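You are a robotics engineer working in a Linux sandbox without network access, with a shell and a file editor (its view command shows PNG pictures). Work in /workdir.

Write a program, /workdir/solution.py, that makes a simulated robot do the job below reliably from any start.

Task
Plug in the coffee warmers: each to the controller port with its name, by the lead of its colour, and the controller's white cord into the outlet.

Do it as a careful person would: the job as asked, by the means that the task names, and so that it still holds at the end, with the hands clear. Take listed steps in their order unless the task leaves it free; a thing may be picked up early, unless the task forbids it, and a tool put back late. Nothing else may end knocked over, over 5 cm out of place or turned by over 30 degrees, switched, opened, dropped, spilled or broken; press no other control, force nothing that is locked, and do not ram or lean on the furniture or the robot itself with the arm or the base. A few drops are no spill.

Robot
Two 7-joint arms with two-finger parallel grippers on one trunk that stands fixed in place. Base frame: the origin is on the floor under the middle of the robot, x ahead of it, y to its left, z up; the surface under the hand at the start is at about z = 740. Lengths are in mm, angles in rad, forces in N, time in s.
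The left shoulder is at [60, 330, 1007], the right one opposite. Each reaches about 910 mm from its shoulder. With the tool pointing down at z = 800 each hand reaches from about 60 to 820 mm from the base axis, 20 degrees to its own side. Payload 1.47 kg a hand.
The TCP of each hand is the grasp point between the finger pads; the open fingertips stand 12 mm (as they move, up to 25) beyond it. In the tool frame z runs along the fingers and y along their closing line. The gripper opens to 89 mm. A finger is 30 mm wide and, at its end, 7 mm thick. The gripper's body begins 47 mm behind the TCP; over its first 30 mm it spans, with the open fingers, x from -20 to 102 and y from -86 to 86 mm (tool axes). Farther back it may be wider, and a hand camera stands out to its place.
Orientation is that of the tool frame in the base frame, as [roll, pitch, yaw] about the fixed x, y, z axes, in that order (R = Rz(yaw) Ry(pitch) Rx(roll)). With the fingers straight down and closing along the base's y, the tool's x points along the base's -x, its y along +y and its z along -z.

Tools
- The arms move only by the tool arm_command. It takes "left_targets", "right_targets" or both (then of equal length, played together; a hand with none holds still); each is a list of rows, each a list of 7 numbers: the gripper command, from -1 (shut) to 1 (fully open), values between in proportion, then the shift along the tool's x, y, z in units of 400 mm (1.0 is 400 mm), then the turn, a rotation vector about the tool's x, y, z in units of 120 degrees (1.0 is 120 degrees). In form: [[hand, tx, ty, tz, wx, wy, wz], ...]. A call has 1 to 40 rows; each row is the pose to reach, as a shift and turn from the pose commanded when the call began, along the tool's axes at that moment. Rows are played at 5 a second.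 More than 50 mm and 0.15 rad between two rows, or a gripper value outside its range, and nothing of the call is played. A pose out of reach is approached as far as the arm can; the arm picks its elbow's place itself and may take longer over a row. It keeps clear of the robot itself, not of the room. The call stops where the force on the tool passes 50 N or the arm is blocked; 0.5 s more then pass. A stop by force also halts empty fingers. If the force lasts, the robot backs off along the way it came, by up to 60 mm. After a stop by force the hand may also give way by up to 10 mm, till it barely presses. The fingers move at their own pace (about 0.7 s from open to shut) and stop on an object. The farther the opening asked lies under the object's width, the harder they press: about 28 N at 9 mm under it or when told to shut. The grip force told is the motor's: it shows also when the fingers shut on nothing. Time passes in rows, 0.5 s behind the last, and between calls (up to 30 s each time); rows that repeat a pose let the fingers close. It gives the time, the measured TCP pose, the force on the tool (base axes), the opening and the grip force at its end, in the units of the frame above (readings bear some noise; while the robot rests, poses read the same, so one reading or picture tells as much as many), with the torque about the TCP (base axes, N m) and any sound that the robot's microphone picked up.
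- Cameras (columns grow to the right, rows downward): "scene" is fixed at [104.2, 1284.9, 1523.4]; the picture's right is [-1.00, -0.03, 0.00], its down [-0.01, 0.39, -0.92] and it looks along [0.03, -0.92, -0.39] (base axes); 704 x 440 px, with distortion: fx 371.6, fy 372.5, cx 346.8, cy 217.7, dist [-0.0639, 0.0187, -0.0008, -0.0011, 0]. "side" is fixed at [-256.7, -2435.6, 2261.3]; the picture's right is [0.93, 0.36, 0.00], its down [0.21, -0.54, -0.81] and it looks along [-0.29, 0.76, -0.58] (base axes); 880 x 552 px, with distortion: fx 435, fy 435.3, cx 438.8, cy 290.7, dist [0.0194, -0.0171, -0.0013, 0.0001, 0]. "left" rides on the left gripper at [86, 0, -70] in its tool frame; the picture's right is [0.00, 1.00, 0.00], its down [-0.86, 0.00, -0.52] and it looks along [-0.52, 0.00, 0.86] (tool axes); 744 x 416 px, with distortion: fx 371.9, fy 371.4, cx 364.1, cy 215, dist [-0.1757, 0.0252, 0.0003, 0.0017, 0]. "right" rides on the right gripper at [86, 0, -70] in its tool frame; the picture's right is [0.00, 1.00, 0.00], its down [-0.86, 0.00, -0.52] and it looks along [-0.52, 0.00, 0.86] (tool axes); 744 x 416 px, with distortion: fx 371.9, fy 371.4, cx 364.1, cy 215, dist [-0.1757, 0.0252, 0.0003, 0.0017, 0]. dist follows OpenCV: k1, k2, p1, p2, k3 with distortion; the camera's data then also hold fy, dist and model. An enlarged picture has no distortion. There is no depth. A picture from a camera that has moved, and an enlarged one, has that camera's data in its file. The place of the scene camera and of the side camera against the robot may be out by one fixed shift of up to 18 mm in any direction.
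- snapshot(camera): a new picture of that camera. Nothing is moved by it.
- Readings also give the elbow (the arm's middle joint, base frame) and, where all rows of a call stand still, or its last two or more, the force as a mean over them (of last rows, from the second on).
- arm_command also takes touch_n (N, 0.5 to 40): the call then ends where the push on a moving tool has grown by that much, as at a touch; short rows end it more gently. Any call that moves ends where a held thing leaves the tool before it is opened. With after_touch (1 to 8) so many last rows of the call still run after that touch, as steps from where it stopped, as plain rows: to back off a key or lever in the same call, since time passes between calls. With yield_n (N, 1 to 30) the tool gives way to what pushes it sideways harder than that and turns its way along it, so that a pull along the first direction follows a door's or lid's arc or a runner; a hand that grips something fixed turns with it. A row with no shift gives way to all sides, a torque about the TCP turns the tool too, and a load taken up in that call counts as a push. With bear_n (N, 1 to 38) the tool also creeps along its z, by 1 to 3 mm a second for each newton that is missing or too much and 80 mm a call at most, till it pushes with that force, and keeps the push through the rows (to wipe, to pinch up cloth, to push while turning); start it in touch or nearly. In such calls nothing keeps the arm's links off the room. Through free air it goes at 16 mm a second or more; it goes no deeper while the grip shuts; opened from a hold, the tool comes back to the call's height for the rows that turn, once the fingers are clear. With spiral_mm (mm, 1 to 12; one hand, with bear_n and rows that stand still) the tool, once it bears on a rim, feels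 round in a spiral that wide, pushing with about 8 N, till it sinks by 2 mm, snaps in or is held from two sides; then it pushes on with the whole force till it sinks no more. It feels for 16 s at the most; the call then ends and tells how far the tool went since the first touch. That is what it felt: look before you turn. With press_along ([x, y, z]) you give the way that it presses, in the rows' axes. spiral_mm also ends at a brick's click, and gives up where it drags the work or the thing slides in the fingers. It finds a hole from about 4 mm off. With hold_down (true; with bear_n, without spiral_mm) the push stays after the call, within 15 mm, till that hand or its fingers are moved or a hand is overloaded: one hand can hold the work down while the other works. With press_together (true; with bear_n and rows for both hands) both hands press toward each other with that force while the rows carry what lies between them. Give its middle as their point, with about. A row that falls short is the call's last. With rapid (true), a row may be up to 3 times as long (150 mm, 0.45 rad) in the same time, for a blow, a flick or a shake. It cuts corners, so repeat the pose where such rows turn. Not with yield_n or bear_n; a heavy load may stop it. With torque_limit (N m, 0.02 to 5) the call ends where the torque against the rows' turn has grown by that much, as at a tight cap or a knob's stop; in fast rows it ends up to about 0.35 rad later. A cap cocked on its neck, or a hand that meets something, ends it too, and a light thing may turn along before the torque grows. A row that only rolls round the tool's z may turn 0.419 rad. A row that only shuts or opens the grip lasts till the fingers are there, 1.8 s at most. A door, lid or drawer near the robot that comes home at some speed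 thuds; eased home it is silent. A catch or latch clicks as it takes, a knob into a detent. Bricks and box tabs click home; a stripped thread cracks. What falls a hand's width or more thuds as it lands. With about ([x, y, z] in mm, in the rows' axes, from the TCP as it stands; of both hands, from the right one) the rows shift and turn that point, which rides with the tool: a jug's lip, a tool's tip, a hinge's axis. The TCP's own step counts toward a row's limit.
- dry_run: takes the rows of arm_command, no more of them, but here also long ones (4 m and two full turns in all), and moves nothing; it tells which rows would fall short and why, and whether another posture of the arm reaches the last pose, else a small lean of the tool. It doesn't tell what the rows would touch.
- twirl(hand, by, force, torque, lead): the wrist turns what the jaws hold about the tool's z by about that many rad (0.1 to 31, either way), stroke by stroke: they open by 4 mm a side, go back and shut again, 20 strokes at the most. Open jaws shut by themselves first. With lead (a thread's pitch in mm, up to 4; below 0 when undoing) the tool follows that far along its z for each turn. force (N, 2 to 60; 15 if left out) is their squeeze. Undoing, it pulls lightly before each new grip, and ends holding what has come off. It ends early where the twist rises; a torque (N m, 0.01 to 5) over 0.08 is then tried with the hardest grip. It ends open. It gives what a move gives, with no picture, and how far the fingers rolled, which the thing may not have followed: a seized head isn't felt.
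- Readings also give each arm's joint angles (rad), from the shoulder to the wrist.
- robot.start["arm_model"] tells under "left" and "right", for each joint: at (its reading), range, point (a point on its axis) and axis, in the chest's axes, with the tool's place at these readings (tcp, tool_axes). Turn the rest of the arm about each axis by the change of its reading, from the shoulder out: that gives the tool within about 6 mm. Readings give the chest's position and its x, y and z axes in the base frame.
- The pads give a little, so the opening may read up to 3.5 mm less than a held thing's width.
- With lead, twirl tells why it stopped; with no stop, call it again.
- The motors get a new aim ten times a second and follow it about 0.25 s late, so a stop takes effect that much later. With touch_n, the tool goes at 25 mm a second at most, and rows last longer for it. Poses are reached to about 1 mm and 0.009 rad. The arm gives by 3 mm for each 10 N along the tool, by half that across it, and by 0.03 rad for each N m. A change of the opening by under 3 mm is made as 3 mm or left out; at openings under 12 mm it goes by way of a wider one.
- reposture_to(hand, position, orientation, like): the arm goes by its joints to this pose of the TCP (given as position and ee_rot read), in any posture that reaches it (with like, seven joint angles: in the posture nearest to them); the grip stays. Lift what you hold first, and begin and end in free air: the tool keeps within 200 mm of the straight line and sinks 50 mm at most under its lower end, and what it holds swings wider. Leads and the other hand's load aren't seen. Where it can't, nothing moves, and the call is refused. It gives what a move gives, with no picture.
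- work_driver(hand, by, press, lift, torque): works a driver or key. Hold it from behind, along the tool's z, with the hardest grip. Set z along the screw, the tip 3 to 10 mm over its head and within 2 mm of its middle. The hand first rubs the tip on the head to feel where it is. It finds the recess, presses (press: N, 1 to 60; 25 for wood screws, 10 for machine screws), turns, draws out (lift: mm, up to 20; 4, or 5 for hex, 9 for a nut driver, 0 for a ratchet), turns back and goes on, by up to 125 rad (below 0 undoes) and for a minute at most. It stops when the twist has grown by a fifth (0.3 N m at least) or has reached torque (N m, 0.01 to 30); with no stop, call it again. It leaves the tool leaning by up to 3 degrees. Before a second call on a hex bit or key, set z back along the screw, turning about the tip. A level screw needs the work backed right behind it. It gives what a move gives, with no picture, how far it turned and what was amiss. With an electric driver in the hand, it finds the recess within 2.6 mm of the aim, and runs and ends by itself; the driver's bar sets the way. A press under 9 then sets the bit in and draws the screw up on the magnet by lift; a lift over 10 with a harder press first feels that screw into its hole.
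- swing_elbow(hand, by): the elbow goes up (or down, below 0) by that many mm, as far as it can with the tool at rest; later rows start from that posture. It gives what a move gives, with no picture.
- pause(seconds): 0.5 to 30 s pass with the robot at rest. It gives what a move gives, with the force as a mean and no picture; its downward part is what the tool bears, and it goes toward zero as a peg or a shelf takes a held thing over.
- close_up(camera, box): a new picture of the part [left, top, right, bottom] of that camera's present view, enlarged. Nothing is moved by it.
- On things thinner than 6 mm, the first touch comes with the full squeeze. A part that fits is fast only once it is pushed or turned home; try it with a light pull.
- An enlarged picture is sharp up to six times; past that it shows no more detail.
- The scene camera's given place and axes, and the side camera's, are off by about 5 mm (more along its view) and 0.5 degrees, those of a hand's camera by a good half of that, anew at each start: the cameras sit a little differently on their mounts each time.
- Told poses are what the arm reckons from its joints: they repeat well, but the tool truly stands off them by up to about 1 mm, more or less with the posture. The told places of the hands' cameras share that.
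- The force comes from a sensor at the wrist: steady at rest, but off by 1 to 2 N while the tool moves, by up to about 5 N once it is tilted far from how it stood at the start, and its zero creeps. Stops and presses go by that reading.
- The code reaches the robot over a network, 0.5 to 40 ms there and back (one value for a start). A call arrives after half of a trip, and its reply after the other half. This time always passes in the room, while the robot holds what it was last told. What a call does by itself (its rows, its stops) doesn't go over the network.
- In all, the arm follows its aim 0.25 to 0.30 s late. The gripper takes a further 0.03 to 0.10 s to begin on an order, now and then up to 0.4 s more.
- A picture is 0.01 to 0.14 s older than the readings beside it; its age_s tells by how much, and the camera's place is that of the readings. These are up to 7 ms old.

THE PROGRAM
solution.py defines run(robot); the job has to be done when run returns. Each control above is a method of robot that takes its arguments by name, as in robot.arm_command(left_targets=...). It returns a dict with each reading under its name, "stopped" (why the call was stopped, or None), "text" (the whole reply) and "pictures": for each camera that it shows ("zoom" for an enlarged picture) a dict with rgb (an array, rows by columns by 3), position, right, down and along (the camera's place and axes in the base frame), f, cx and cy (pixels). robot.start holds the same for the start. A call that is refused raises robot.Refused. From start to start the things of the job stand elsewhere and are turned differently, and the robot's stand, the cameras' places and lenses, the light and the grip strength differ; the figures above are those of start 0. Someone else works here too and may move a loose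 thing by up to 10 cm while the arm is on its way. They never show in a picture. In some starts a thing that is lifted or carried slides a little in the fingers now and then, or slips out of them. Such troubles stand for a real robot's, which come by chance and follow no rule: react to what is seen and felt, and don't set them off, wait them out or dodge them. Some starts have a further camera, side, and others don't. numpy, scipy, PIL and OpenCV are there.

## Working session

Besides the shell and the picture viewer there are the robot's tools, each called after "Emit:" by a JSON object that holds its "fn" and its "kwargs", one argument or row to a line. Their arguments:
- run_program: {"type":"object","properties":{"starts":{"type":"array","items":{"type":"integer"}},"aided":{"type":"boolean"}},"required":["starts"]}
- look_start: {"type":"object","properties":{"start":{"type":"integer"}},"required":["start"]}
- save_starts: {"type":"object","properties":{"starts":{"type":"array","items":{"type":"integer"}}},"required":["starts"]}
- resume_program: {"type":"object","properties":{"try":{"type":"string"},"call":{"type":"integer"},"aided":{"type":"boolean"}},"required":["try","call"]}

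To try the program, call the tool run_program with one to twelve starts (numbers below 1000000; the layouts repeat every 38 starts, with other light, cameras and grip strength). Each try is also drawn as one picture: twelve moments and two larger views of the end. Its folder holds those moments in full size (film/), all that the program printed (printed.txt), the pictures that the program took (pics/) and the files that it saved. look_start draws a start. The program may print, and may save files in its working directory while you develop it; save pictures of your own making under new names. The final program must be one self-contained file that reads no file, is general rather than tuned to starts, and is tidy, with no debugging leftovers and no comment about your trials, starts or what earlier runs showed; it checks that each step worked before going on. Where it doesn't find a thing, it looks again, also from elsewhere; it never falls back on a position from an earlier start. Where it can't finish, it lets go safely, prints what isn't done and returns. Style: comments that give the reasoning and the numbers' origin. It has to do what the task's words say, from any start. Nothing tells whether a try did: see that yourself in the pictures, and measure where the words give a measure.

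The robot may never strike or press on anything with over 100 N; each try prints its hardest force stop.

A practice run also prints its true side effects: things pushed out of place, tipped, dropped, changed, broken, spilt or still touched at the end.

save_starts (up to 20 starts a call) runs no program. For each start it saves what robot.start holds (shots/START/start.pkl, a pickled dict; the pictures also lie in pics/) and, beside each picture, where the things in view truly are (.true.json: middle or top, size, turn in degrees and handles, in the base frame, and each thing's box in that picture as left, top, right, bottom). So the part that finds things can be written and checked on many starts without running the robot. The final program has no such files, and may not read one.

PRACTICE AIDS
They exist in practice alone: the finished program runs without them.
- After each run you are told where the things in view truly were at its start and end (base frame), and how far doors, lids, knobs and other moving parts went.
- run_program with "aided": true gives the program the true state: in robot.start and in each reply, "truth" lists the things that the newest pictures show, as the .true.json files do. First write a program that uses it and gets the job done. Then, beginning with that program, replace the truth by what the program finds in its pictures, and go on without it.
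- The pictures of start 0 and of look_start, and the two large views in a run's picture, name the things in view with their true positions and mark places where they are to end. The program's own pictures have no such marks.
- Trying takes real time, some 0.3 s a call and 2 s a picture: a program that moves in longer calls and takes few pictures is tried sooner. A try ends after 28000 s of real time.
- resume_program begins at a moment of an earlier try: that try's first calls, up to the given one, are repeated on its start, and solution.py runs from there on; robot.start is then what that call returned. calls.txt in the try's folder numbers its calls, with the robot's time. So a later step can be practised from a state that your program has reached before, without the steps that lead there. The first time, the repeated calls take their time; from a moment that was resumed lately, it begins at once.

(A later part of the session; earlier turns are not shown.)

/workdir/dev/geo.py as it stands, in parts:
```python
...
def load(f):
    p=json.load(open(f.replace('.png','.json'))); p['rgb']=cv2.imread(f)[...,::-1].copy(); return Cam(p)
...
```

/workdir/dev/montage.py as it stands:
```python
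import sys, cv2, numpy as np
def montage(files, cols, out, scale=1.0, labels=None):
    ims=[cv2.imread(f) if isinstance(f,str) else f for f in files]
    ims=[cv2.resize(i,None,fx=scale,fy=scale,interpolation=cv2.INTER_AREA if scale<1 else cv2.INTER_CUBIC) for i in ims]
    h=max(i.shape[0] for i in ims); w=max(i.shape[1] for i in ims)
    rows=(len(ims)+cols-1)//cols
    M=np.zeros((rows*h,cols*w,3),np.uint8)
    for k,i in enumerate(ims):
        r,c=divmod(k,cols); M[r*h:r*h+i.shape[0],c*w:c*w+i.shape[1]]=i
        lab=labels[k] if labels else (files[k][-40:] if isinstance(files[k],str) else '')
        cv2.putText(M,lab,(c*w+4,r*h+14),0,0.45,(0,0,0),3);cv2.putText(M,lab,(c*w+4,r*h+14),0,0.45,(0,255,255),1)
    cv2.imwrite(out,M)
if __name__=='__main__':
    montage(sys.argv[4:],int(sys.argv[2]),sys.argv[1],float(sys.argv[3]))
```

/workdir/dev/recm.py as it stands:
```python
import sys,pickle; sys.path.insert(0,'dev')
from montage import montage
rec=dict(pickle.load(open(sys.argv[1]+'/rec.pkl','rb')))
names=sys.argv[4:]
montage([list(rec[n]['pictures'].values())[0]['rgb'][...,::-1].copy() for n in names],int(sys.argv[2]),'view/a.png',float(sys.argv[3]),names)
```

Emit:
{"fn": "run_program", "kwargs": {
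  "starts": [0],
  "aided": true
}}

```text
start 0: the program ran to its end; ended at 180 s after 112 calls; force stops 0; side effects: none; picture: runs/006_start0/film.png
truly, at the start (base frame, mm): green lead middle [573.0, 193.0, 743.0]; green plug middle [573.0, 507.0, 746.0], turned -6.0 degrees; green plug middle [573.0, -121.0, 746.0], turned -172.0 degrees; orange lead middle [445.0, 160.0, 743.0]; orange plug middle [473.0, 474.0, 746.0], turned -20.0 degrees; orange plug middle [419.0, -155.0, 746.0], turned 177.0 degrees; blue lead middle [626.0, 155.0, 743.0]; blue plug middle [647.0, 466.0, 746.0], turned -12.0 degrees; blue plug middle [607.0, -156.0, 746.0], turned 180.0 degrees; white mains cord middle [625.0, -221.0, 746.0]; white mains plug middle [608.0, -289.0, 754.0], turned -86.0 degrees
truly, at the end (base frame, mm): green lead middle [573.0, 193.0, 743.0]; green plug middle [573.0, 507.0, 746.0], turned -6.0 degrees; green plug middle [573.0, -121.0, 746.0], turned -172.0 degrees; orange lead middle [445.0, 160.0, 743.0]; orange plug middle [473.0, 474.0, 746.0], turned -20.0 degrees; orange plug middle [419.0, -155.0, 746.0], turned 177.0 degrees; blue lead middle [626.0, 155.0, 743.0]; blue plug middle [647.0, 466.0, 746.0], turned -12.0 degrees; blue plug middle [607.0, -156.0, 746.0], turned 180.0 degrees; white mains cord middle [625.0, -221.0, 746.0]; white mains plug middle [608.0, -289.0, 754.0], turned -86.0 degrees; red knob middle [535.0, -485.0, 754.0], turned -90.0 degrees; catch pan middle [647.0, -425.0, 751.0], turned -90.0 degrees; black chute middle [555.0, -565.0, 759.0], turned -90.0 degrees; clear hopper middle [796.0, -425.0, 793.0], turned -90.0 degrees; wheel housing middle [655.0, -565.0, 760.0],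 turned -90.0 degrees
0.567] None t 110.3
CLEAR right 0 40 [694.5 -70.9 761.9] [-0.4 -0.6  0.1] [0.06, -0.02, 0.11]
right go [638.7 -70.9 780.6] -> [638.2 -70.5 780. ] rot err 0.00 F [-0.1 -0.3 -0.3] w 0.0 q [1.086, 0.77, -0.702, 2.061, -0.316, -0.152, -0.56] None t 120.1
right go [ 500. -300.  950.] -> [ 499.5 -300.6  949.2] rot err 0.45 F [-0.1 -0.7 -0.2] w 0.0 q [-1.555, 0.52, 1.787, 2.149, -0.546, 1.173, -2.648] None t 125.3
left go [600.  313.  811.5] -> [601.  313.  811.8] rot err 0.46 F [0.2 0.1 0. ] w 20.0 q [2.438, -0.606, -2.32, 1.911, -0.574, 0.874, -1.164] None t 129.1
CLEAR left 20 0 [647.6 313.4 757.2] [0.1 0.5 0.1] [-0.08, 0.01, 0.0]
left go [607.6 313.4 781.7] -> [607.6 313.  780.8] rot err 0.00 F [-0.3  0.3  0.3] w 20.0 q [2.47, -0.693, -2.353, 1.881, -0.653, 0.843, -1.114] None t 135.3
left go [595.7 313.  814.1] -> [595.5 312.3 813.3] rot err 0.38 F [-0.4  0.3 -0.1] w 19.6 q [2.358, -0.508, -2.3, 2.1, -0.661, 0.613, -1.077] None t 136.9
CLEAR left 20 10 [673.6 313.1 760.5] [-0.7  0.4  0.7] [-0.03, -0.08, 0.0]
left go [629.2 313.  784.6] -> [628.9 313.5 784.4] rot err 0.23 F [-0.3  0.4 -0.2] w 19.6 q [2.45, -0.66, -2.375, 1.962, -0.789, 0.63, -1.011] None t 144.9
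left go [591.6 313.  815.8] -> [591.3 313.7 815.9] rot err 0.57 F [ 0.   0.4 -0.1] w 20.0 q [2.339, -0.421, -2.353, 2.246, -0.834, 0.344, -0.93] None t 146.5
CLEAR left 20 20 [680.4 313.2 762.6] [-1.   0.1 -0.2] [-0.06, -0.07, -0.03]
left go [632.  313.2 785.6] -> [632.  313.6 785.8] rot err 0.00 F [-0.1  0.1 -0.3] w 20.0 q [2.464, -0.597, -2.463, 2.075, -0.984, 0.372, -0.827] None t 155.0
left go [587.8 313.  811.7] -> [587.6 312.3 812.1] rot err 0.33 F [-0.2  0.4  0. ] w 0.0 q [2.484, -0.379, -2.587, 2.278, -1.447, 0.108, -0.339] None t 156.6
CLEAR left 0 30 [692.8 313.5 760.6] [-1.1  0.1 -0.4] [-0.04, -0.1, -0.01]
left go [640.7 313.6 781.9] -> [640.4 313.2 781.4] rot err 0.00 F [-0.2  0.1  0. ] w 0.0 q [2.431, -0.642, -2.475, 2.066, -1.518, 0.255, -0.37] None t 165.9
left go [584.3 313.  810.3] -> [584.4 313.4 810. ] rot err 0.20 F [-0.2  0.2  0. ] w 0.0 q [2.269, -0.456, -2.339, 2.251, -2.283, 0.22, 0.422] None t 167.5
CLEAR left 0 40 [695.1 312.2 761.6] [-0.6  0.1  0.1] [-0.03, -0.04, -0.01]
left go [639.4 312.2 780.4] -> [639.6 313.  780.2] rot err 0.00 F [-0.1  0.1  0.1] w 0.0 q [2.386, -0.67, -2.423, 2.059, -2.187, 0.279, 0.243] None t 177.1
left go [500. 300. 950.] -> [500.  301.  949.9] rot err 0.20 F [-0.2  0.4  0.2] w 0.0 q [1.644, -0.651, -1.353, 2.136, -0.675, 1.25, -2.55] None t 180.5
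```

```bash
cd /workdir; grep CLEAR runs/006_start0/printed.txt; python3 dev/recm.py runs/006_start0 3 0.7 rcalL rcalR rringz lringz outz outz2 mz mz2 mz3 pz pz2 lv4
```

```text
CLEAR right 20 0 [638.  -70.1 758. ] [-0.9 -0.3  0.2] [0.03, -0.04, -0.01]
CLEAR right 20 10 [650.7 -70.9 759.6] [-0.5 -0.3  0.3] [0.02, -0.04, 0.01]
CLEAR right 20 20 [668.7 -69.9 763. ] [-0.6 -0.7  0.1] [0.09, -0.07, 0.04]
CLEAR right 0 30 [686.1 -69.8 760.1] [-0.1 -0.3  0. ] [0.04, -0.02, 0.06]
CLEAR right 0 40 [694.5 -70.9 761.9] [-0.4 -0.6  0.1] [0.06, -0.02, 0.11]
CLEAR left 20 0 [647.6 313.4 757.2] [0.1 0.5 0.1] [-0.08, 0.01, 0.0]
CLEAR left 20 10 [673.6 313.1 760.5] [-0.7  0.4  0.7] [-0.03, -0.08, 0.0]
CLEAR left 20 20 [680.4 313.2 762.6] [-1.   0.1 -0.2] [-0.06, -0.07, -0.03]
CLEAR left 0 30 [692.8 313.5 760.6] [-1.1  0.1 -0.4] [-0.04, -0.1, -0.01]
CLEAR left 0 40 [695.1 312.2 761.6] [-0.6  0.1  0.1] [-0.03, -0.04, -0.01]
```

View /workdir/view/a.png

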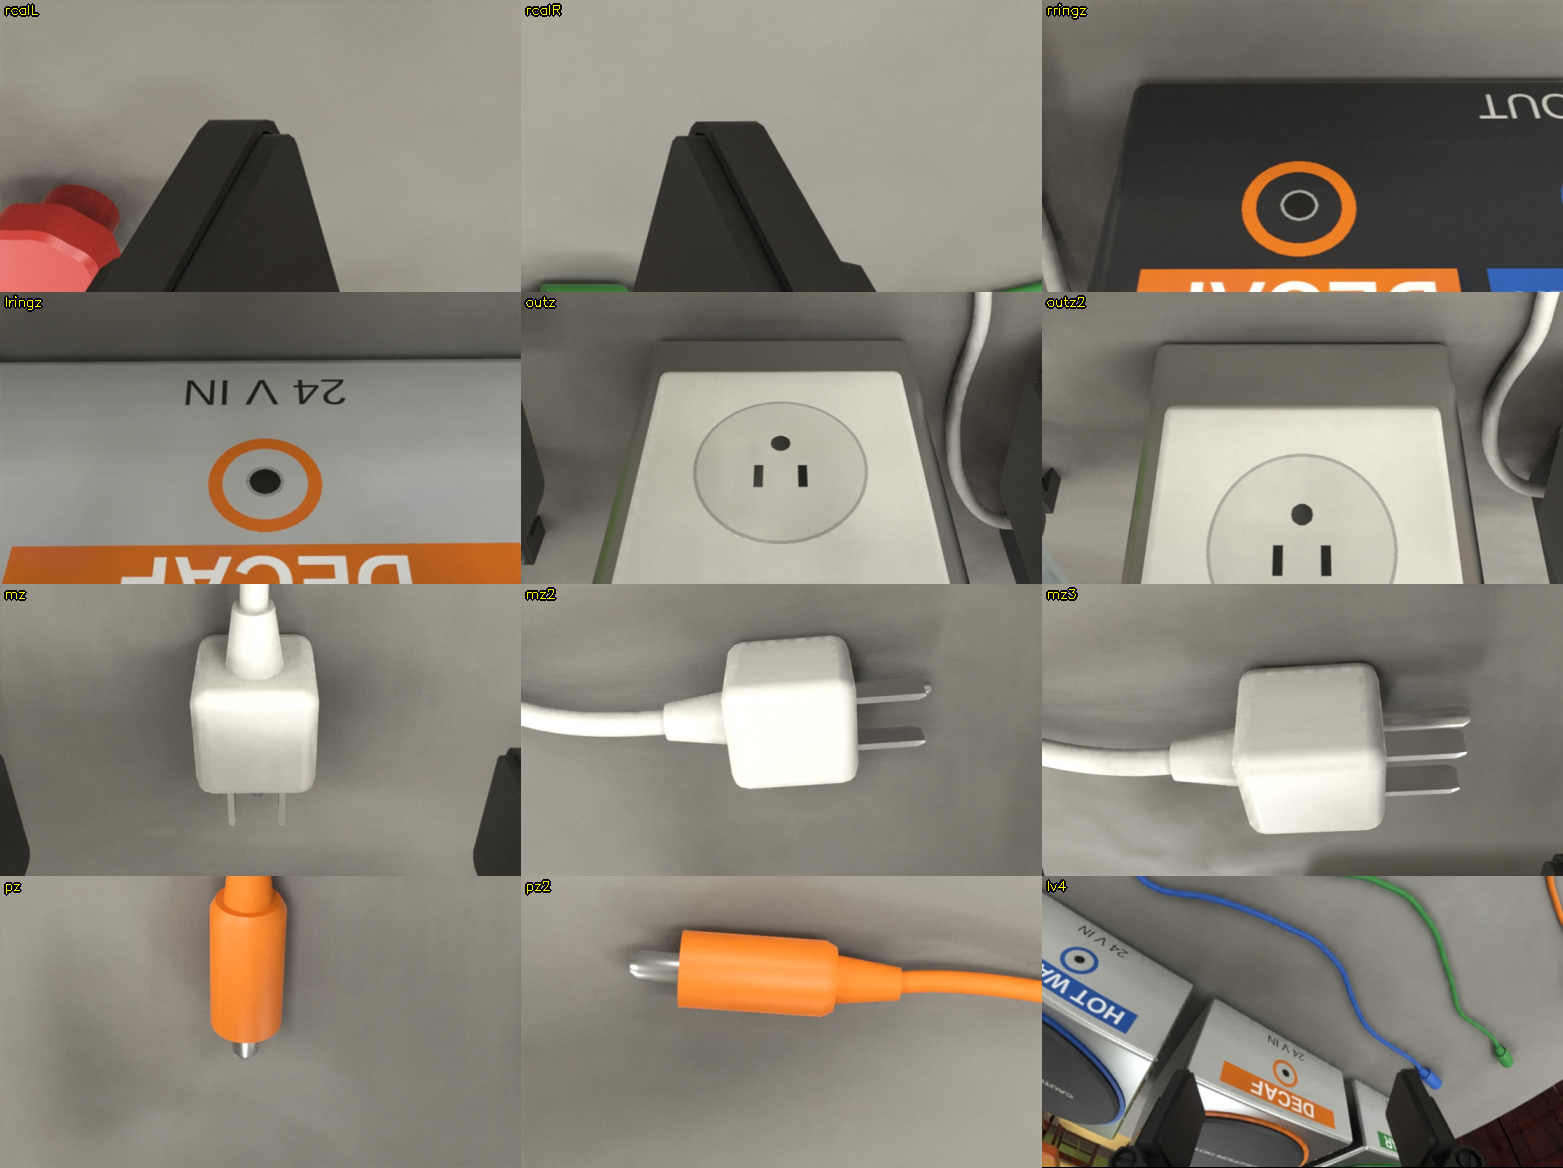

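```bash
cd /workdir; cat > dev/vis.py <<'E'
import cv2
import numpy as np
from scipy.optimize import least_squares
from scipy.spatial.transform import Rotation

def unit(v):
    return v / np.linalg.norm(v, axis=-1, keepdims=True)

class View:
    def __init__(self, picture, shift=0.0, gains=1.0):
        self.rgb = picture["rgb"].astype(np.float32) * np.float32(gains)
        self.eye = np.array(picture["position"], float) + shift
        u, _, v = np.linalg.svd([picture["right"], picture["down"], picture["along"]])
        self.axes = u @ v
        self.focal = np.array([picture["f"], picture.get("fy", picture["f"])])
        self.centre = np.array([picture["cx"], picture["cy"]])
        self.dist = np.array(picture.get("dist", np.zeros(5)), float)

    def project(self, points):
        p = (np.asarray(points, float) - self.eye) @ self.axes.T
        x, y = (p[..., i] / np.maximum(p[..., 2], 1.0) for i in (0, 1))
        k1, k2, p1, p2, k3 = self.dist
        r2 = np.minimum(x * x + y * y, 3.0)
        radial = 1 + r2 * (k1 + r2 * (k2 + r2 * k3))
        bent = np.stack([x * radial + 2 * p1 * x * y + p2 * (r2 + 2 * x * x),
                         y * radial + 2 * p2 * x * y + p1 * (r2 + 2 * y * y)], -1)
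        return bent * self.focal + self.centre

    def hit(self, pixels, origin, normal):
        pixels = np.asarray(pixels, float)
        flat = cv2.undistortPointsIter(((pixels - self.centre) / self.focal).reshape(-1, 1, 2), np.eye(3), self.dist, None, None, (3, 30, 1e-7))
        rays = np.c_[flat[:, 0], np.ones(len(flat))] @ self.axes
        reach = (origin - self.eye) @ normal / (rays @ normal)
        return (self.eye + rays * reach[:, None]).reshape(pixels.shape[:-1] + (3,))

    def scale(self, point):
        return self.focal[0] / ((point - self.eye) @ self.axes[2])

def sample(image, pixels):
    pixels = pixels.astype(np.float32)
    return cv2.remap(image, pixels[..., 0], pixels[..., 1], cv2.INTER_LINEAR, borderMode=cv2.BORDER_CONSTANT, borderValue=(np.nan,) * 3)

TINT = {"orange": (1, 0, -1), "green": (-0.5, 1, -0.5), "blue": (-0.5, -0.5, 1), "white": (1/3, 1/3, 1/3)}
def tint(view, colour):
    return np.maximum(view.rgb @ np.float32(TINT[colour]), 0)

def outline(view, parts, covers=()):
    """parts: convex point sets (base frame); returns (part, i, j, t) and normals"""
    hulls = []
    for solid in list(parts) + list(covers):
        px = view.project(solid)
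        order = cv2.convexHull(px.astype(np.float32), returnPoints=False)[:, 0]
        edge = np.roll(px[order], -1, 0) - px[order]
        length = np.maximum(np.linalg.norm(edge, axis=1), 1e-9)
        hulls.append((order, px[order], edge, length, edge[:, ::-1] * [1, -1] / length[:, None]))
    step = 0.6 * view.scale(parts[0].mean(0))
    found, first = [], 0
    for k, (order, corner, edge, length, normal) in enumerate(hulls[:len(parts)]):
        ends = np.cumsum(length)
        along = np.arange(step / 2, ends[-1], step)
        side = np.searchsorted(ends, along)
        t = 1 - (ends[side] - along) / length[side]
        px = corner[side] + edge[side] * t[:, None]
        free = np.ones(len(px), bool)
        for m, (_, c, _, _, n) in enumerate(hulls):
            if m != k:
                free &= (px @ n.T - (c * n).sum(1)).max(1) > step
        found.append((first + order[side][free], first + np.roll(order, -1)[side][free], t[free], normal[side][free]))
        first += len(parts[k])
    return [np.concatenate(x) for x in zip(*found)]

def fit_outline(view, signal, model, guess, spread, reaches=(4, 2, 1, 0.6), dbg=None):
    guess, spread = np.array(guess, float), np.array(spread, float)
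    x = guess
    for reach in reaches:
        parts, covers = model(x)
        a, b, t, normal = outline(view, parts, covers)
        def pixels(x):
            px = view.project(np.concatenate(model(x)[0]))
            return px[a] + (px[b] - px[a]) * t[:, None]
        scale = view.scale(parts[0].mean(0))
        blur = max(0.8, reach * scale / 8)
        offsets = np.arange(-np.ceil(reach * scale + 1), np.ceil(reach * scale + 1) + 0.1, 0.5)
        start = pixels(x)
        profile = sample(cv2.GaussianBlur(signal, (0, 0), blur), start[:, None] + offsets[:, None] * normal[:, None])
        fall = np.nan_to_num(profile[:, :-2] - profile[:, 2:])
        best = np.clip(fall.argmax(1), 1, fall.shape[1] - 2)
        lo, peak, hi = (fall[np.arange(len(best)), best + d] for d in (-1, 0, 1))
        edge = offsets[best + 1] + 0.5 * np.clip((hi - lo) / np.maximum(2 * (2 * peak - lo - hi), 1e-6), -1, 1)
        contrast = np.maximum(peak, 0) * blur * 2.5
        weight = np.minimum(contrast / max(np.median(contrast), 10.0), 1.0)
        def miss(x):
            return (((pixels(x) - start) * normal).sum(1) - edge) / scale
        tol = max(reach / 5, 0.1)
        def residual(x):
            e = miss(x) / tol
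            return np.r_[0.3 * weight * np.sign(e) * np.sqrt(np.log1p(e * e)), (x - guess) / spread]
        x = least_squares(residual, x, x_scale=spread, diff_step=None, max_nfev=15).x
    good = (np.abs(miss(x)) < 0.4) & (contrast > 8)
    if dbg is not None: dbg.update(px=pixels(x), edge=start + edge[:, None] * normal, good=good, miss=miss(x), contrast=contrast)
    return x, good.mean()

def circle(x, r, n=40):
    a = np.arange(n) * 2 * np.pi / n
    return np.c_[np.full(n, float(x)), r * np.cos(a), r * np.sin(a)]
def turned(*profile):
    return np.concatenate([circle(x, r) for x, r in profile])
def rounded_box(lo, hi, r):
    a = np.radians([0, 22.5, 45, 67.5, 90])
    d = np.array([[np.cos(u) * np.cos(v), np.sin(u) * np.cos(v), np.sin(v)] for u in a for v in a])
    lo, hi = np.array(lo, float), np.array(hi, float)
    signs = np.array([[i, j, k] for i in (-1, 1) for j in (-1, 1) for k in (-1, 1)])
    return ((lo + hi) / 2 + signs[:, None] * ((hi - lo) / 2 - r + r * d)).reshape(-1, 3)
def axes(yaw, pitch=0.0, roll=0.0):
    return Rotation.from_euler("ZYX", [yaw, -pitch, roll], degrees=True).as_matrix()
def draw(view, d):
    im = np.clip(view.rgb, 0, 255).astype(np.uint8)[..., ::-1].copy()
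    for p, g in zip(d['px'], d['good']): cv2.circle(im, tuple(np.int32(p * 16)), 16, (0, 255, 0) if g else (0, 0, 255), -1, cv2.LINE_AA, 4)
    return im
E
cat > dev/m4.py <<'E'
import sys,pickle; sys.path.insert(0,'dev')
from vis import *
from montage import montage
np.set_printoptions(precision=2,suppress=True,linewidth=150)
rec=dict(pickle.load(open('runs/006_start0/rec.pkl','rb')))
V=lambda n,shift=0: View(list(rec[n]['pictures'].values())[0],shift)
cal={}
for k,ports in (('r',[('orange',[701,-128,780]),('blue',[701,-61,780]),('green',[701,6,780])]),('l',[('blue',[701,153,777]),('orange',[701,313,777]),('green',[701,473,777])])):
    obs=[]
    for i in range(7):
        v=V(f'{k}v{i}')
        for j,(c,p) in enumerate(ports):
            uv=v.project(np.array(p,float))
            if not (30<uv[0]<714 and 30<uv[1]<390): continue
            d={}; x,q=fit_outline(v,tint(v,c),lambda x:([circle(0,11)+x],[]),p,[10]*3,dbg=d)
            if q>0.9: obs.append((i,j,d['edge'][d['good']]))
    def cam(i,x):
        v=V(f'{k}v{i}'); R=rec[f'{k}v{i}']['pose'][1]
        v.eye=v.eye+R@x[:3]; v.axes=v.axes@(R@Rotation.from_rotvec(np.radians(x[3:6])).as_matrix()@R.T).T; v.focal=v.focal*(1+x[7]/100); return v
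    for ff in (1e3,0.01):
        def res(x):
            cs={i:cam(i,x) for i in range(7)}; out=[]
            for i,j,e in obs:
                P=x[8+3*j:11+3*j]; out.append(np.linalg.norm(cs[i].hit(e,P,np.array([1.,0,0]))-P,axis=1)-x[6])
            return np.r_[np.concatenate(out),x[7]*ff]
        s=least_squares(res,np.r_[np.zeros(6),11,0,np.ravel([p for c,p in ports])])
        print(k,len(obs),'shift',s.x[:3],'rot',s.x[3:6],'r',s.x[6],'f%',s.x[7],s.x[8:],'rms',s.fun.std())
        if ff>1: cal[k]=s.x[:6]
pickle.dump(cal,open('dev/cal0.pkl','wb'))
E
python3 dev/m4.py
```

```text
r 18 shift [ 3.82  4.44 -1.64] rot [ 0.55 -0.15  0.5 ] r 12.223466988136098 f% 6.793312466573539e-06 [ 698.63 -127.22  781.59  699.06  -59.22  781.24  699.17    8.89  781.19] rms 0.35611781428941036
r 18 shift [ 5.03  3.98 -3.45] rot [ 0.4  -0.2   0.42] r 12.227616790032542 f% 1.0218556236205463 [ 698.73 -127.07  781.67  699.17  -59.06  781.33  699.4     9.13  781.2 ] rms 0.3505411429394249
l 11 shift [ 2.18  0.08 -2.06] rot [-0.24 -0.4  -0.16] r 12.139549923498501 f% 1.7881166468515886e-06 [699.92 154.45 779.32 699.94 314.81 779.56 698.26 474.56 780.74] rms 0.22517288062959978
l 11 shift [ 3.38  0.04 -3.78] rot [-0.24 -0.44 -0.17] r 12.149285101302974 f% 0.9810515929805863 [700.5  154.07 778.83 700.   314.81 779.54 698.71 474.93 780.18] rms 0.22142586613827367
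```

```bash
cd /workdir; cat > dev/m5.py <<'E'
import sys,pickle; sys.path.insert(0,'dev')
from vis import *
from montage import montage
np.set_printoptions(precision=2,suppress=True,linewidth=150)
rec=dict(pickle.load(open('runs/006_start0/rec.pkl','rb'))); cal=pickle.load(open('dev/cal0.pkl','rb'))
def V(n,k):
    v=View(list(rec[n]['pictures'].values())[0]); x=cal[k]; p,R,w=rec[n]['pose']
    v.eye=v.eye+R@x[:3]; v.axes=v.axes@(R@Rotation.from_rotvec(np.radians(x[3:6])).as_matrix()@R.T).T
    return v,p,R
for k in 'rl':
  for n in ('calL','calR'):
    v,p,R=V(k+n,k); g=v.rgb.mean(2); m=(g<(g[:100].mean()+45)/2).astype(np.uint8)
    ct=max(cv2.findContours(m,cv2.RETR_EXTERNAL,cv2.CHAIN_APPROX_NONE)[0],key=len); ap=cv2.approxPolyDP(ct,1.2,True)[:,0]
    ap=ap[ap[:,1]<418]
    P=(v.hit(ap,p+R@[15,0,0],R[:,0])-p)@R
    Q=(v.hit(ap,p+R@[0,44.4*(1 if n=='calR' else -1),0],R[:,1])-p)@R
    print(k,n,rec[k+n]['pose'][2],' '.join(f'{a}{b[1:]}' for a,b in zip(ap,P)))
    print('    ',' '.join(f'{b[[0,2]]}' for a,b in zip(ap,Q) if abs(b[0])<16))
ims=[]
def show(v,d): ims.append(draw(v,d))
for n,g in (('pz',[419,-171,746.5,-93]),('pz2',[419,-171,746.5,-93])):
    v,p,R=V(n,'r'); d={}
    def model(x):
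        B=lambda s:s@axes(x[3]).T+x[:3]
        return [B(turned((0,x[4]),(-x[5]+1.5,x[4]),(-x[5],x[4]-1))),B(turned((-x[5],x[6]),(-x[7],x[8])))],[B(turned((-x[7],3.5),(-x[7]-10,3.5)))]
    x,q=fit_outline(v,tint(v,'orange'),model,g+[6.5,29,4.5,41,3],[5,5,.01,5,1,3,1,3,1],(5,3,2,1,.6,.6),dbg=d); print(n,x,q); show(v,d)
    if n=='pz2': print('tip',v.hit([[155,134],[225,134],[600,138],[600,163]],x[:3],np.array([0,0,1.])))
for n in ('mz','mz2','mz3'):
    v,p,R=V(n,'r'); d={}
    def model(x):
        B=lambda s:s@axes(x[3]).T+x[:3]
        return [B(rounded_box([-x[5],-x[4],-14],[0,x[4],14],x[9])),B(turned((-x[5],x[6]),(-x[7],x[8])))],[B(turned((-x[7],4.5),(-x[7]-10,4.5)))]
    x,q=fit_outline(v,tint(v,'white'),model,[622,-288,754,4,14,30,6.5,44,5,3],[5,5,.01,5,1,3,1,3,1,1],(5,3,2,1,.6,.6),dbg=d); print(n,x,q); show(v,d)
    if n=='mz2': print('prongs',(v.hit([[577,220],[585,150]],x[:3]+[0,0,4],np.array([0,0,1.]))-x[:3])@axes(x[3]))
    if n=='mz3': print('prongs',(v.hit([[592,279],[605,227]],x[:3]+[0,0,4],np.array([0,0,1.]))-x[:3])@axes(x[3]),(v.hit([[608,193]],x[:3]-[0,0,8],np.array([0,0,1.]))-x[:3])@axes(x[3]))
for n,k,g in (('rringz','r',[700,-128,780]),('lringz','l',[700,315,780])):
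    v,p,R=V(n,k); d={}
    x,q=fit_outline(v,tint(v,'orange'),lambda x:([circle(0,12)@axes(x[3]).T+x[:3]],[]),g+[0],[10]*4,dbg=d); print(n,x,q); show(v,d)
    s=tint(v,'orange'); print(fit_outline(v,255-s,lambda y:([circle(0,y[0])@axes(x[3]).T+x[:3]],[]),[9],[3],(2,1,.6)))
for n in ('outz','outz2'):
    v,p,R=V(n,'r'); g=v.rgb.mean(2); m=(g<90).astype(np.uint8)
    for ct in cv2.findContours(m,cv2.RETR_EXTERNAL,cv2.CHAIN_APPROX_NONE)[0]:
        if 30<len(ct)<150:
            P=v.hit(ct[:,0],np.array([702.,0,0]),np.array([1.,0,0])); print(n,(P.max(0)+P.min(0))/2,P.max(0)-P.min(0))
    if n=='outz': print(v.hit([[247,258],[495,258],[371,157],[371,358],[202,114],[541,114],[132,400],[610,400]],np.array([702.,0,0]),np.array([1.,0,0])))
montage(ims,4,'view/a.png',0.55)
E
python3 dev/m5.py
```

```text
r calL 88.8 [484 416][-32.6   -9.76] [424 207][-41.88   6.57] [420 198][-42.44   7.38] [413 192][-43.09   7.93] [401 192][-43.86   7.93] [390 173][-45.25   9.7 ] [382 171][-45.84   9.89] [297 172][-51.37   9.81] [277 196][-51.7    7.58] [200 319][-51.7   -2.74] [195 324][-51.82  -3.12] [192 322][-52.07  -2.97] [195 326][-51.74  -3.27] [190 333][-51.78  -3.8 ] [187 329][-52.1  -3.5] [190 328][-51.96  -3.42] [187 323][-52.32  -3.04] [184 323][-52.5   -3.04] [184 321][-52.58  -2.89] [186 319][-52.53  -2.73] [190 321][-52.22  -2.89] [190 317][-52.37  -2.58] [194 318][-52.1   -2.66] [192 317][-52.25  -2.58] [195 307][-52.45  -1.8 ] [199 304][-52.32  -1.57] [198 301][-52.5   -1.33] [201 300][-52.36  -1.25] [198 299][-52.57  -1.17] [199 293][-52.74  -0.7 ] [203 290][-52.62  -0.46] [198 289][-52.96  -0.38] [197 287][-53.09  -0.21] [199 285][-53.05  -0.05] [197 284][-53.21   0.03] [196 289][-53.08  -0.38] [194 286][-53.31  -0.13] [192 287][-53.4   -0.21] [192 281][-53.63   0.27] [189 280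][-53.85   0.35] [186 282][-53.95   0.19] [183 276][-54.37   0.68] [184 273][-54.43   0.92] [180 275][-54.6    0.76] [174 266][-55.33   1.5 ] [168 267][-55.65   1.42] [164 264][-56.02   1.67] [162 266][-56.06   1.5 ] [158 264][-56.39   1.67] [153 267][-56.57   1.42] [144 262][-57.34   1.84] [143 263][-57.36   1.75] [142 261][-57.5    1.92] [136 262][-57.83   1.84] [136 259][-57.96   2.09] [135 261][-57.93   1.92] [131 257][-58.35   2.26] [128 258][-58.49   2.17] [127 255][-58.68   2.42] [126 258][-58.62   2.17] [122 256][-58.95   2.34] [122 254][-59.04   2.51] [115 257][-59.34   2.26] [114 253][-59.58   2.59] [113 254][-59.59   2.51] [111 252][-59.81   2.68] [109 254][-59.84   2.51] [108 251][-60.04   2.76] [106 253][-60.07   2.59] [104 251][-60.29   2.76] [ 81 253][-61.62   2.6 ] [ 79 251][-61.84   2.77] [ 75 252][-62.04   2.68] [ 71 250][-62.38   2.85] [ 66 252][-62.6    2.68] [ 53 250][-63.5    2.85] [ 45 253][-63.85   2.6 ] [ 37 252][-64.4    2.68] [ 25 255][-65.     2.43] [ 23 257][-65.02   2.26] [ 21 255][-65.24   2.43] [ 15 261][-65.33   1.93] [ 12 260][-65.56   2.01] [  9 264][-65.55   1.68] [  7 262][-65.77   1.85] [  7 264][-65.68   1.68] [  1 268][-65.85   1.35] [  0 271][-65.77   1.1 ] [  3 290][-64.69  -0.44] [  5 291][-64.52  -0.52] [  4 294][-64.44  -0.76] [  3 292][-64.6  -0.6] [  2 295][-64.52  -0.84] [  4 296][-64.35  -0.92] [  2 299][-64.33  -1.16] [  1 298][-64.44  -1.08] [  0 303][-64.27  -1.48] [  3 298][-64.32  -1.08] [  6 296][-64.23  -0.92] [  8 297][-64.07  -1.  ] [  0 308][-64.04  -1.87] [  0 328][-63.14  -3.42] [ 48 328][-60.32  -3.42] [ 66 331][-59.13  -3.65] [116 356][-55.22  -5.52] [134 370][-53.66  -6.54] [139 377][-53.11  -7.04] [141 386][-52.67  -7.68] [122 416][-52.67  -9.76]
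     [-9.2  10.45] [10.88 10.9 ] [11.82 10.76] [12.91 10.17] [14.16  8.84]
r calR 88.8 [507 416][54.57 -9.95] [484 379][54.48 -7.41] [459 374][53.25 -7.06] [455 371][53.12 -6.84] [348 183][53.05  8.34] [335 173][52.58  9.27] [250 174][47.12  9.19] [244 180][46.55  8.63] [238 194][45.74  7.35] [221 195][44.64  7.27] [217 200][44.25  6.82] [165 395][36.43 -8.52] [161 403][36.05 -9.07] [159 401][35.98 -8.93] [151 401][35.54 -8.93] [146 397][35.35 -8.66] [139 396][34.98 -8.59] [ 88 396][32.17 -8.59] [ 81 394][31.82 -8.45] [ 72 396][31.29 -8.59] [ 60 395][30.65 -8.52] [ 48 397][29.95 -8.66] [ 41 396][29.58 -8.59] [ 27 399][28.76 -8.8 ] [ 14 405][27.95 -9.21] [  6 411][27.43 -9.62] [  0 411][27.1  -9.62] [  0 416][27.03 -9.95]
     [15.45  6.78] [14.71  7.12] [-3.57  7.31] [-4.69  7.57] [-4.9   7.92] [-6.23  9.05] [-6.83  9.92] [-7.99 10.99]
l calL 88.8 [  0 410][-60.01  -9.55] [  0 416][-59.79  -9.95] [505 416][-32.77 -10.1 ] [489 360][-34.83  -6.27] [490 355][-34.88  -5.91] [529 364][-32.52  -6.56] [562 376][-30.47  -7.41] [566 376][-30.25  -7.41] [576 381][-29.6   -7.76] [581 381][-29.33  -7.76] [595 386][-28.47  -8.11] [679 401][-23.66  -9.15] [730 416][-20.71 -10.17] [743 416][-20.02 -10.17] [743 410][-20.09  -9.78] [740 408][-20.28  -9.64] [700 398][-22.57  -8.96] [692 394][-23.06  -8.69] [600 378][-28.34  -7.56] [596 375][-28.62  -7.35] [583 373][-29.37  -7.21] [576 369][-29.83  -6.93] [559 365][-30.84  -6.64] [556 362][-31.07  -6.43] [544 360][-31.78  -6.28] [536 356][-32.3  -6. ] [517 353][-33.42  -5.78] [506 349][-34.12  -5.49] [487 347][-35.23  -5.34] [483 340][-35.61  -4.83] [433 159][-43.52  10.1 ] [426 151][-44.22  10.86] [411 150][-45.22  10.96] [405 137][-46.04  12.2 ] [398 130][-46.74  12.88] [313 129][-52.3   13.01] [303 134][-52.75  12.52] [299 138][-52.86  12.14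] [181 329][-52.95  -3.93] [176 332][-53.13  -4.15] [161 334][-53.9   -4.29] [112 409][-54.03  -9.52] [108 408][-54.28  -9.45] [105 410][-54.38  -9.58] [ 90 411][-55.15  -9.65]
     [-11.2   11.71] [-5.29 11.68] [-5.14 12.  ] [-11.95  17.16] [-14.32  19.64] [-12.64  18.55] [-9.24 15.82] [-7.23 14.41] [-4.21 11.9 ] [-3.21 11.63] [13.5  11.76] [14.7  11.19]
l calR 88.8 [  0 367][25.19 -7.17] [  0 375][25.06 -7.72] [ 66 387][28.49 -8.57] [104 397][30.38 -9.26] [114 398][30.91 -9.34] [130 404][31.66 -9.74] [158 409][ 33.08 -10.09] [159 416][ 32.99 -10.55] [558 416][ 54.5  -10.67] [551 405][54.5  -9.94] [552 403][54.62 -9.8 ] [556 405][54.77 -9.94] [570 405][55.53 -9.94] [573 416][ 55.31 -10.67] [576 416][ 55.47 -10.68] [574 400][55.92 -9.61] [581 397][56.41 -9.41] [624 398][58.72 -9.49] [625 396][58.85 -9.35] [630 398][59.05 -9.49] [637 396][59.5  -9.36] [668 396][61.2  -9.37] [675 398][61.5 -9.5] [679 396][61.8  -9.37] [680 398][61.78 -9.51] [690 397][62.36 -9.44] [695 390][62.91 -8.97] [695 388][62.99 -8.83] [683 386][62.41 -8.69] [679 382][62.35 -8.41] [673 380][62.1  -8.27] [671 375][62.18 -7.93] [663 372][61.86 -7.72] [576 372][57.03 -7.69] [557 374][55.91 -7.82] [536 381][54.5 -8.3] [507 336][54.46 -5.1 ] [485 320][53.77 -3.91] [478 320][53.37 -3.91] [475 317][53.3  -3.68] [369 143][53.36 11.09] [352 124][53.01 12.94] [269 124][47.54 12.96] [260 127][46.84 12.67] [251 145][45.63 10.93] [238 145][44.79 10.94] [231 151][44.13 10.37] [227 160][43.58  9.53] [164 396][33.68 -9.21] [161 401][33.41 -9.55] [137 397][32.18 -9.27] [131 394][31.92 -9.07] [125 394][31.59 -9.07] [ 82 382][29.46 -8.23] [ 55 378][28.05 -7.95] [ 49 375][27.77 -7.74] [ 47 376][27.64 -7.81]
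     [-14.86  15.25] [-10.4   11.06] [-10.67  10.66] [15.64 10.22] [14.55 10.86] [13.61 11.05] [-8.63 10.74] [-9.41 10.95] [-13.17  14.49] [-14.03  15.5 ] [-15.1   16.41]
pz [ 417.11 -171.21  746.5   -94.97    7.09   28.27    4.58   41.05    3.04] 0.8623188405797102
pz2 [ 417.4  -169.5   746.5   -94.85    7.07   28.22    4.56   40.96    2.96] 1.0
tip [[ 417.67 -178.99  746.5 ]
 [ 417.7  -169.96  746.5 ]
 [ 418.47 -121.65  746.5 ]
 [ 422.24 -121.35  746.5 ]]
mz [ 620.87 -286.14  754.      4.38   14.25   30.4     6.6    43.82    4.85    3.84] 1.0
mz2 [ 620.34 -288.38  754.      4.28   14.23   30.37    7.15   44.37    5.34    4.01] 0.8982300884955752
prongs [[16.81 -7.91  4.  ]
 [17.79  5.74  4.  ]]
mz3 [ 620.79 -289.15  754.      4.21   14.46   30.54    7.39   44.7     5.55    3.91] 0.8951965065502183
prongs [[16.48 -8.32  4.  ]
 [16.93  5.01  4.  ]] [[20.14 -1.98 -8.  ]]
rringz [ 697.42 -126.56  783.24   -0.16] 1.0
(array([8.97]), np.float64(1.0))
lringz [698.4  315.18 781.11   0.08] 1.0
(array([9.09]), np.float64(1.0))
outz [ 702.   -267.44  813.89] [0.   2.51 7.14]
outz [ 702.   -280.38  813.87] [0.   2.46 7.15]
outz [ 702.   -274.03  801.68] [0.   5.61 5.23]
outz [ 702.   -230.45  761.82] [0.   2.45 2.65]
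[[ 702.   -299.24  812.78]
 [ 702.   -248.37  812.86]
 [ 702.   -273.91  784.41]
 [ 702.   -273.66  835.14]
 [ 702.   -315.58  769.76]
 [ 702.   -232.31  770.08]
 [ 702.   -315.89  843.21]
 [ 702.   -231.55  843.2 ]]
outz2 [ 702.   -266.87  814.89] [0.   2.48 7.46]
outz2 [ 702.   -279.79  814.92] [0.   2.5  7.46]
outz2 [ 702.   -273.25  802.82] [0.   5.64 5.58]
```

View /workdir/view/a.png

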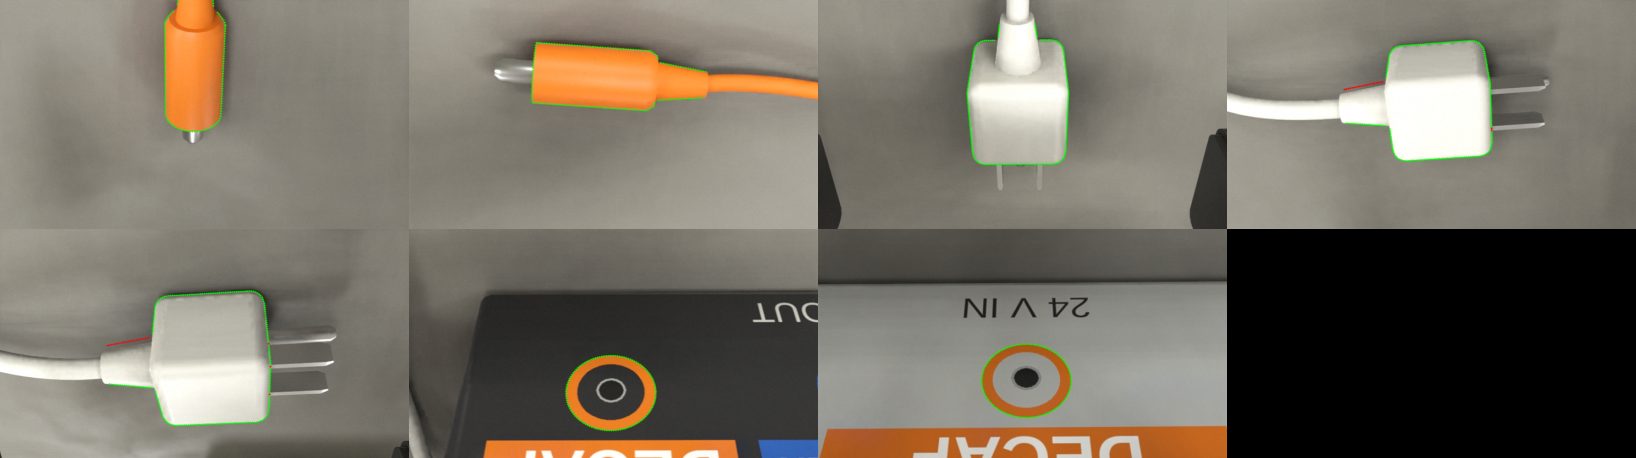

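```bash
cd /workdir; cat > dev/m6.py <<'E'
import sys,pickle; sys.path.insert(0,'dev')
from vis import *
from montage import montage
np.set_printoptions(precision=2,suppress=True,linewidth=150)
rec=dict(pickle.load(open('runs/006_start0/rec.pkl','rb')))
def fingers(d):
    parts=[];cov=[]
    for s in (-1,1):
        m=np.array([1,s,1.])
        parts+=[rounded_box([-15,d[0],-8],[d[5],d[1],d[2]],0.7)*m, rounded_box([-14,44.4,-8],[d[4],d[0]+1,d[3]],0.7)*m]
        cov+=[rounded_box([-16,43,-40],[17,58,-2],0.5)*m]
    return parts,cov
D0=[46.6,52.8,12.5,11,14.5,15]
def fit(pic,p,R,free=False,D=D0):
    v=View(pic); d={}
    def model(x):
        a,b=fingers(np.r_[x[3:],15] if free else D); return [(s-x[:3])@R.T+p for s in a],[(s-x[:3])@R.T+p for s in b]
    x,q=fit_outline(v,255-v.rgb.max(2),model,[0,0,0]+(D[:5] if free else []),[5,5,5]+([1,1,.01,1,1] if free else []),(8,5,2,1,1),dbg=d)
    return x,q,draw(v,d)
ims=[]
for k in 'rl':
    p,R,w=rec[k+'cal']['pose']
    x,q,im=fit(list(rec[k+'cal']['pictures'].values())[0],p,R,True); print(k,x,q); ims.append(im[255:380,120:620])
D=list(x[3:])+[15]
X=[]
for s in range(12):
    st=pickle.load(open(f'shots/{s}/start.pkl','rb'))
    for c in ('left','right'):
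        x,q,im=fit(st['pictures'][c],np.array(st[c+'_position']),Rotation.from_euler('xyz',st[c+'_ee_rot']).as_matrix(),False,D); X.append(np.r_[x,q])
X=np.array(X); print(X.T); g=X[:,3]>0.55; print(X[g].mean(0),X[g].std(0),g.sum())
montage(ims,1,'view/a.png',2)
E
python3 dev/m6.py
```

```text
r [ 3.99  1.97 -0.11 46.6  52.91 12.5  11.33 14.32] 1.0
l [ 0.99  0.7  -2.89 46.54 53.04 12.5  11.41 14.29] 1.0
[[ 1.07  3.87  1.19  0.12  0.09  1.84  3.65  0.7  10.19  1.53  4.2  -0.77 -0.48 -2.54  6.7  -1.81  1.52 -4.    2.41  3.06 -1.02  2.01  1.36  1.65]
 [ 0.84  2.13  0.5  -0.15  0.14  0.14  2.27 -2.47 -2.56  0.21 -6.37 -0.23  2.21 -0.94 -5.81  0.42  0.3  -0.12 -1.08  0.14 -0.45  2.25 -2.   -1.99]
 [-2.9  -0.39 -1.8   1.63 -2.73 -0.29  1.02  1.15 -8.43  1.75 -9.37  2.43  0.73  2.59 -2.61 -0.14 -4.88  2.81  0.82  1.47  2.25  0.83 -7.93 -3.84]
 [ 0.91  0.9   1.    0.79  0.7   0.81  0.72  0.88  0.66  1.    0.51  0.79  0.56  0.99  0.86  0.99  0.65  0.94  0.59  0.85  0.87  0.9   0.62  0.87]]
[ 1.41 -0.27 -0.72  0.82] [2.91 1.82 3.13 0.13] 23
```

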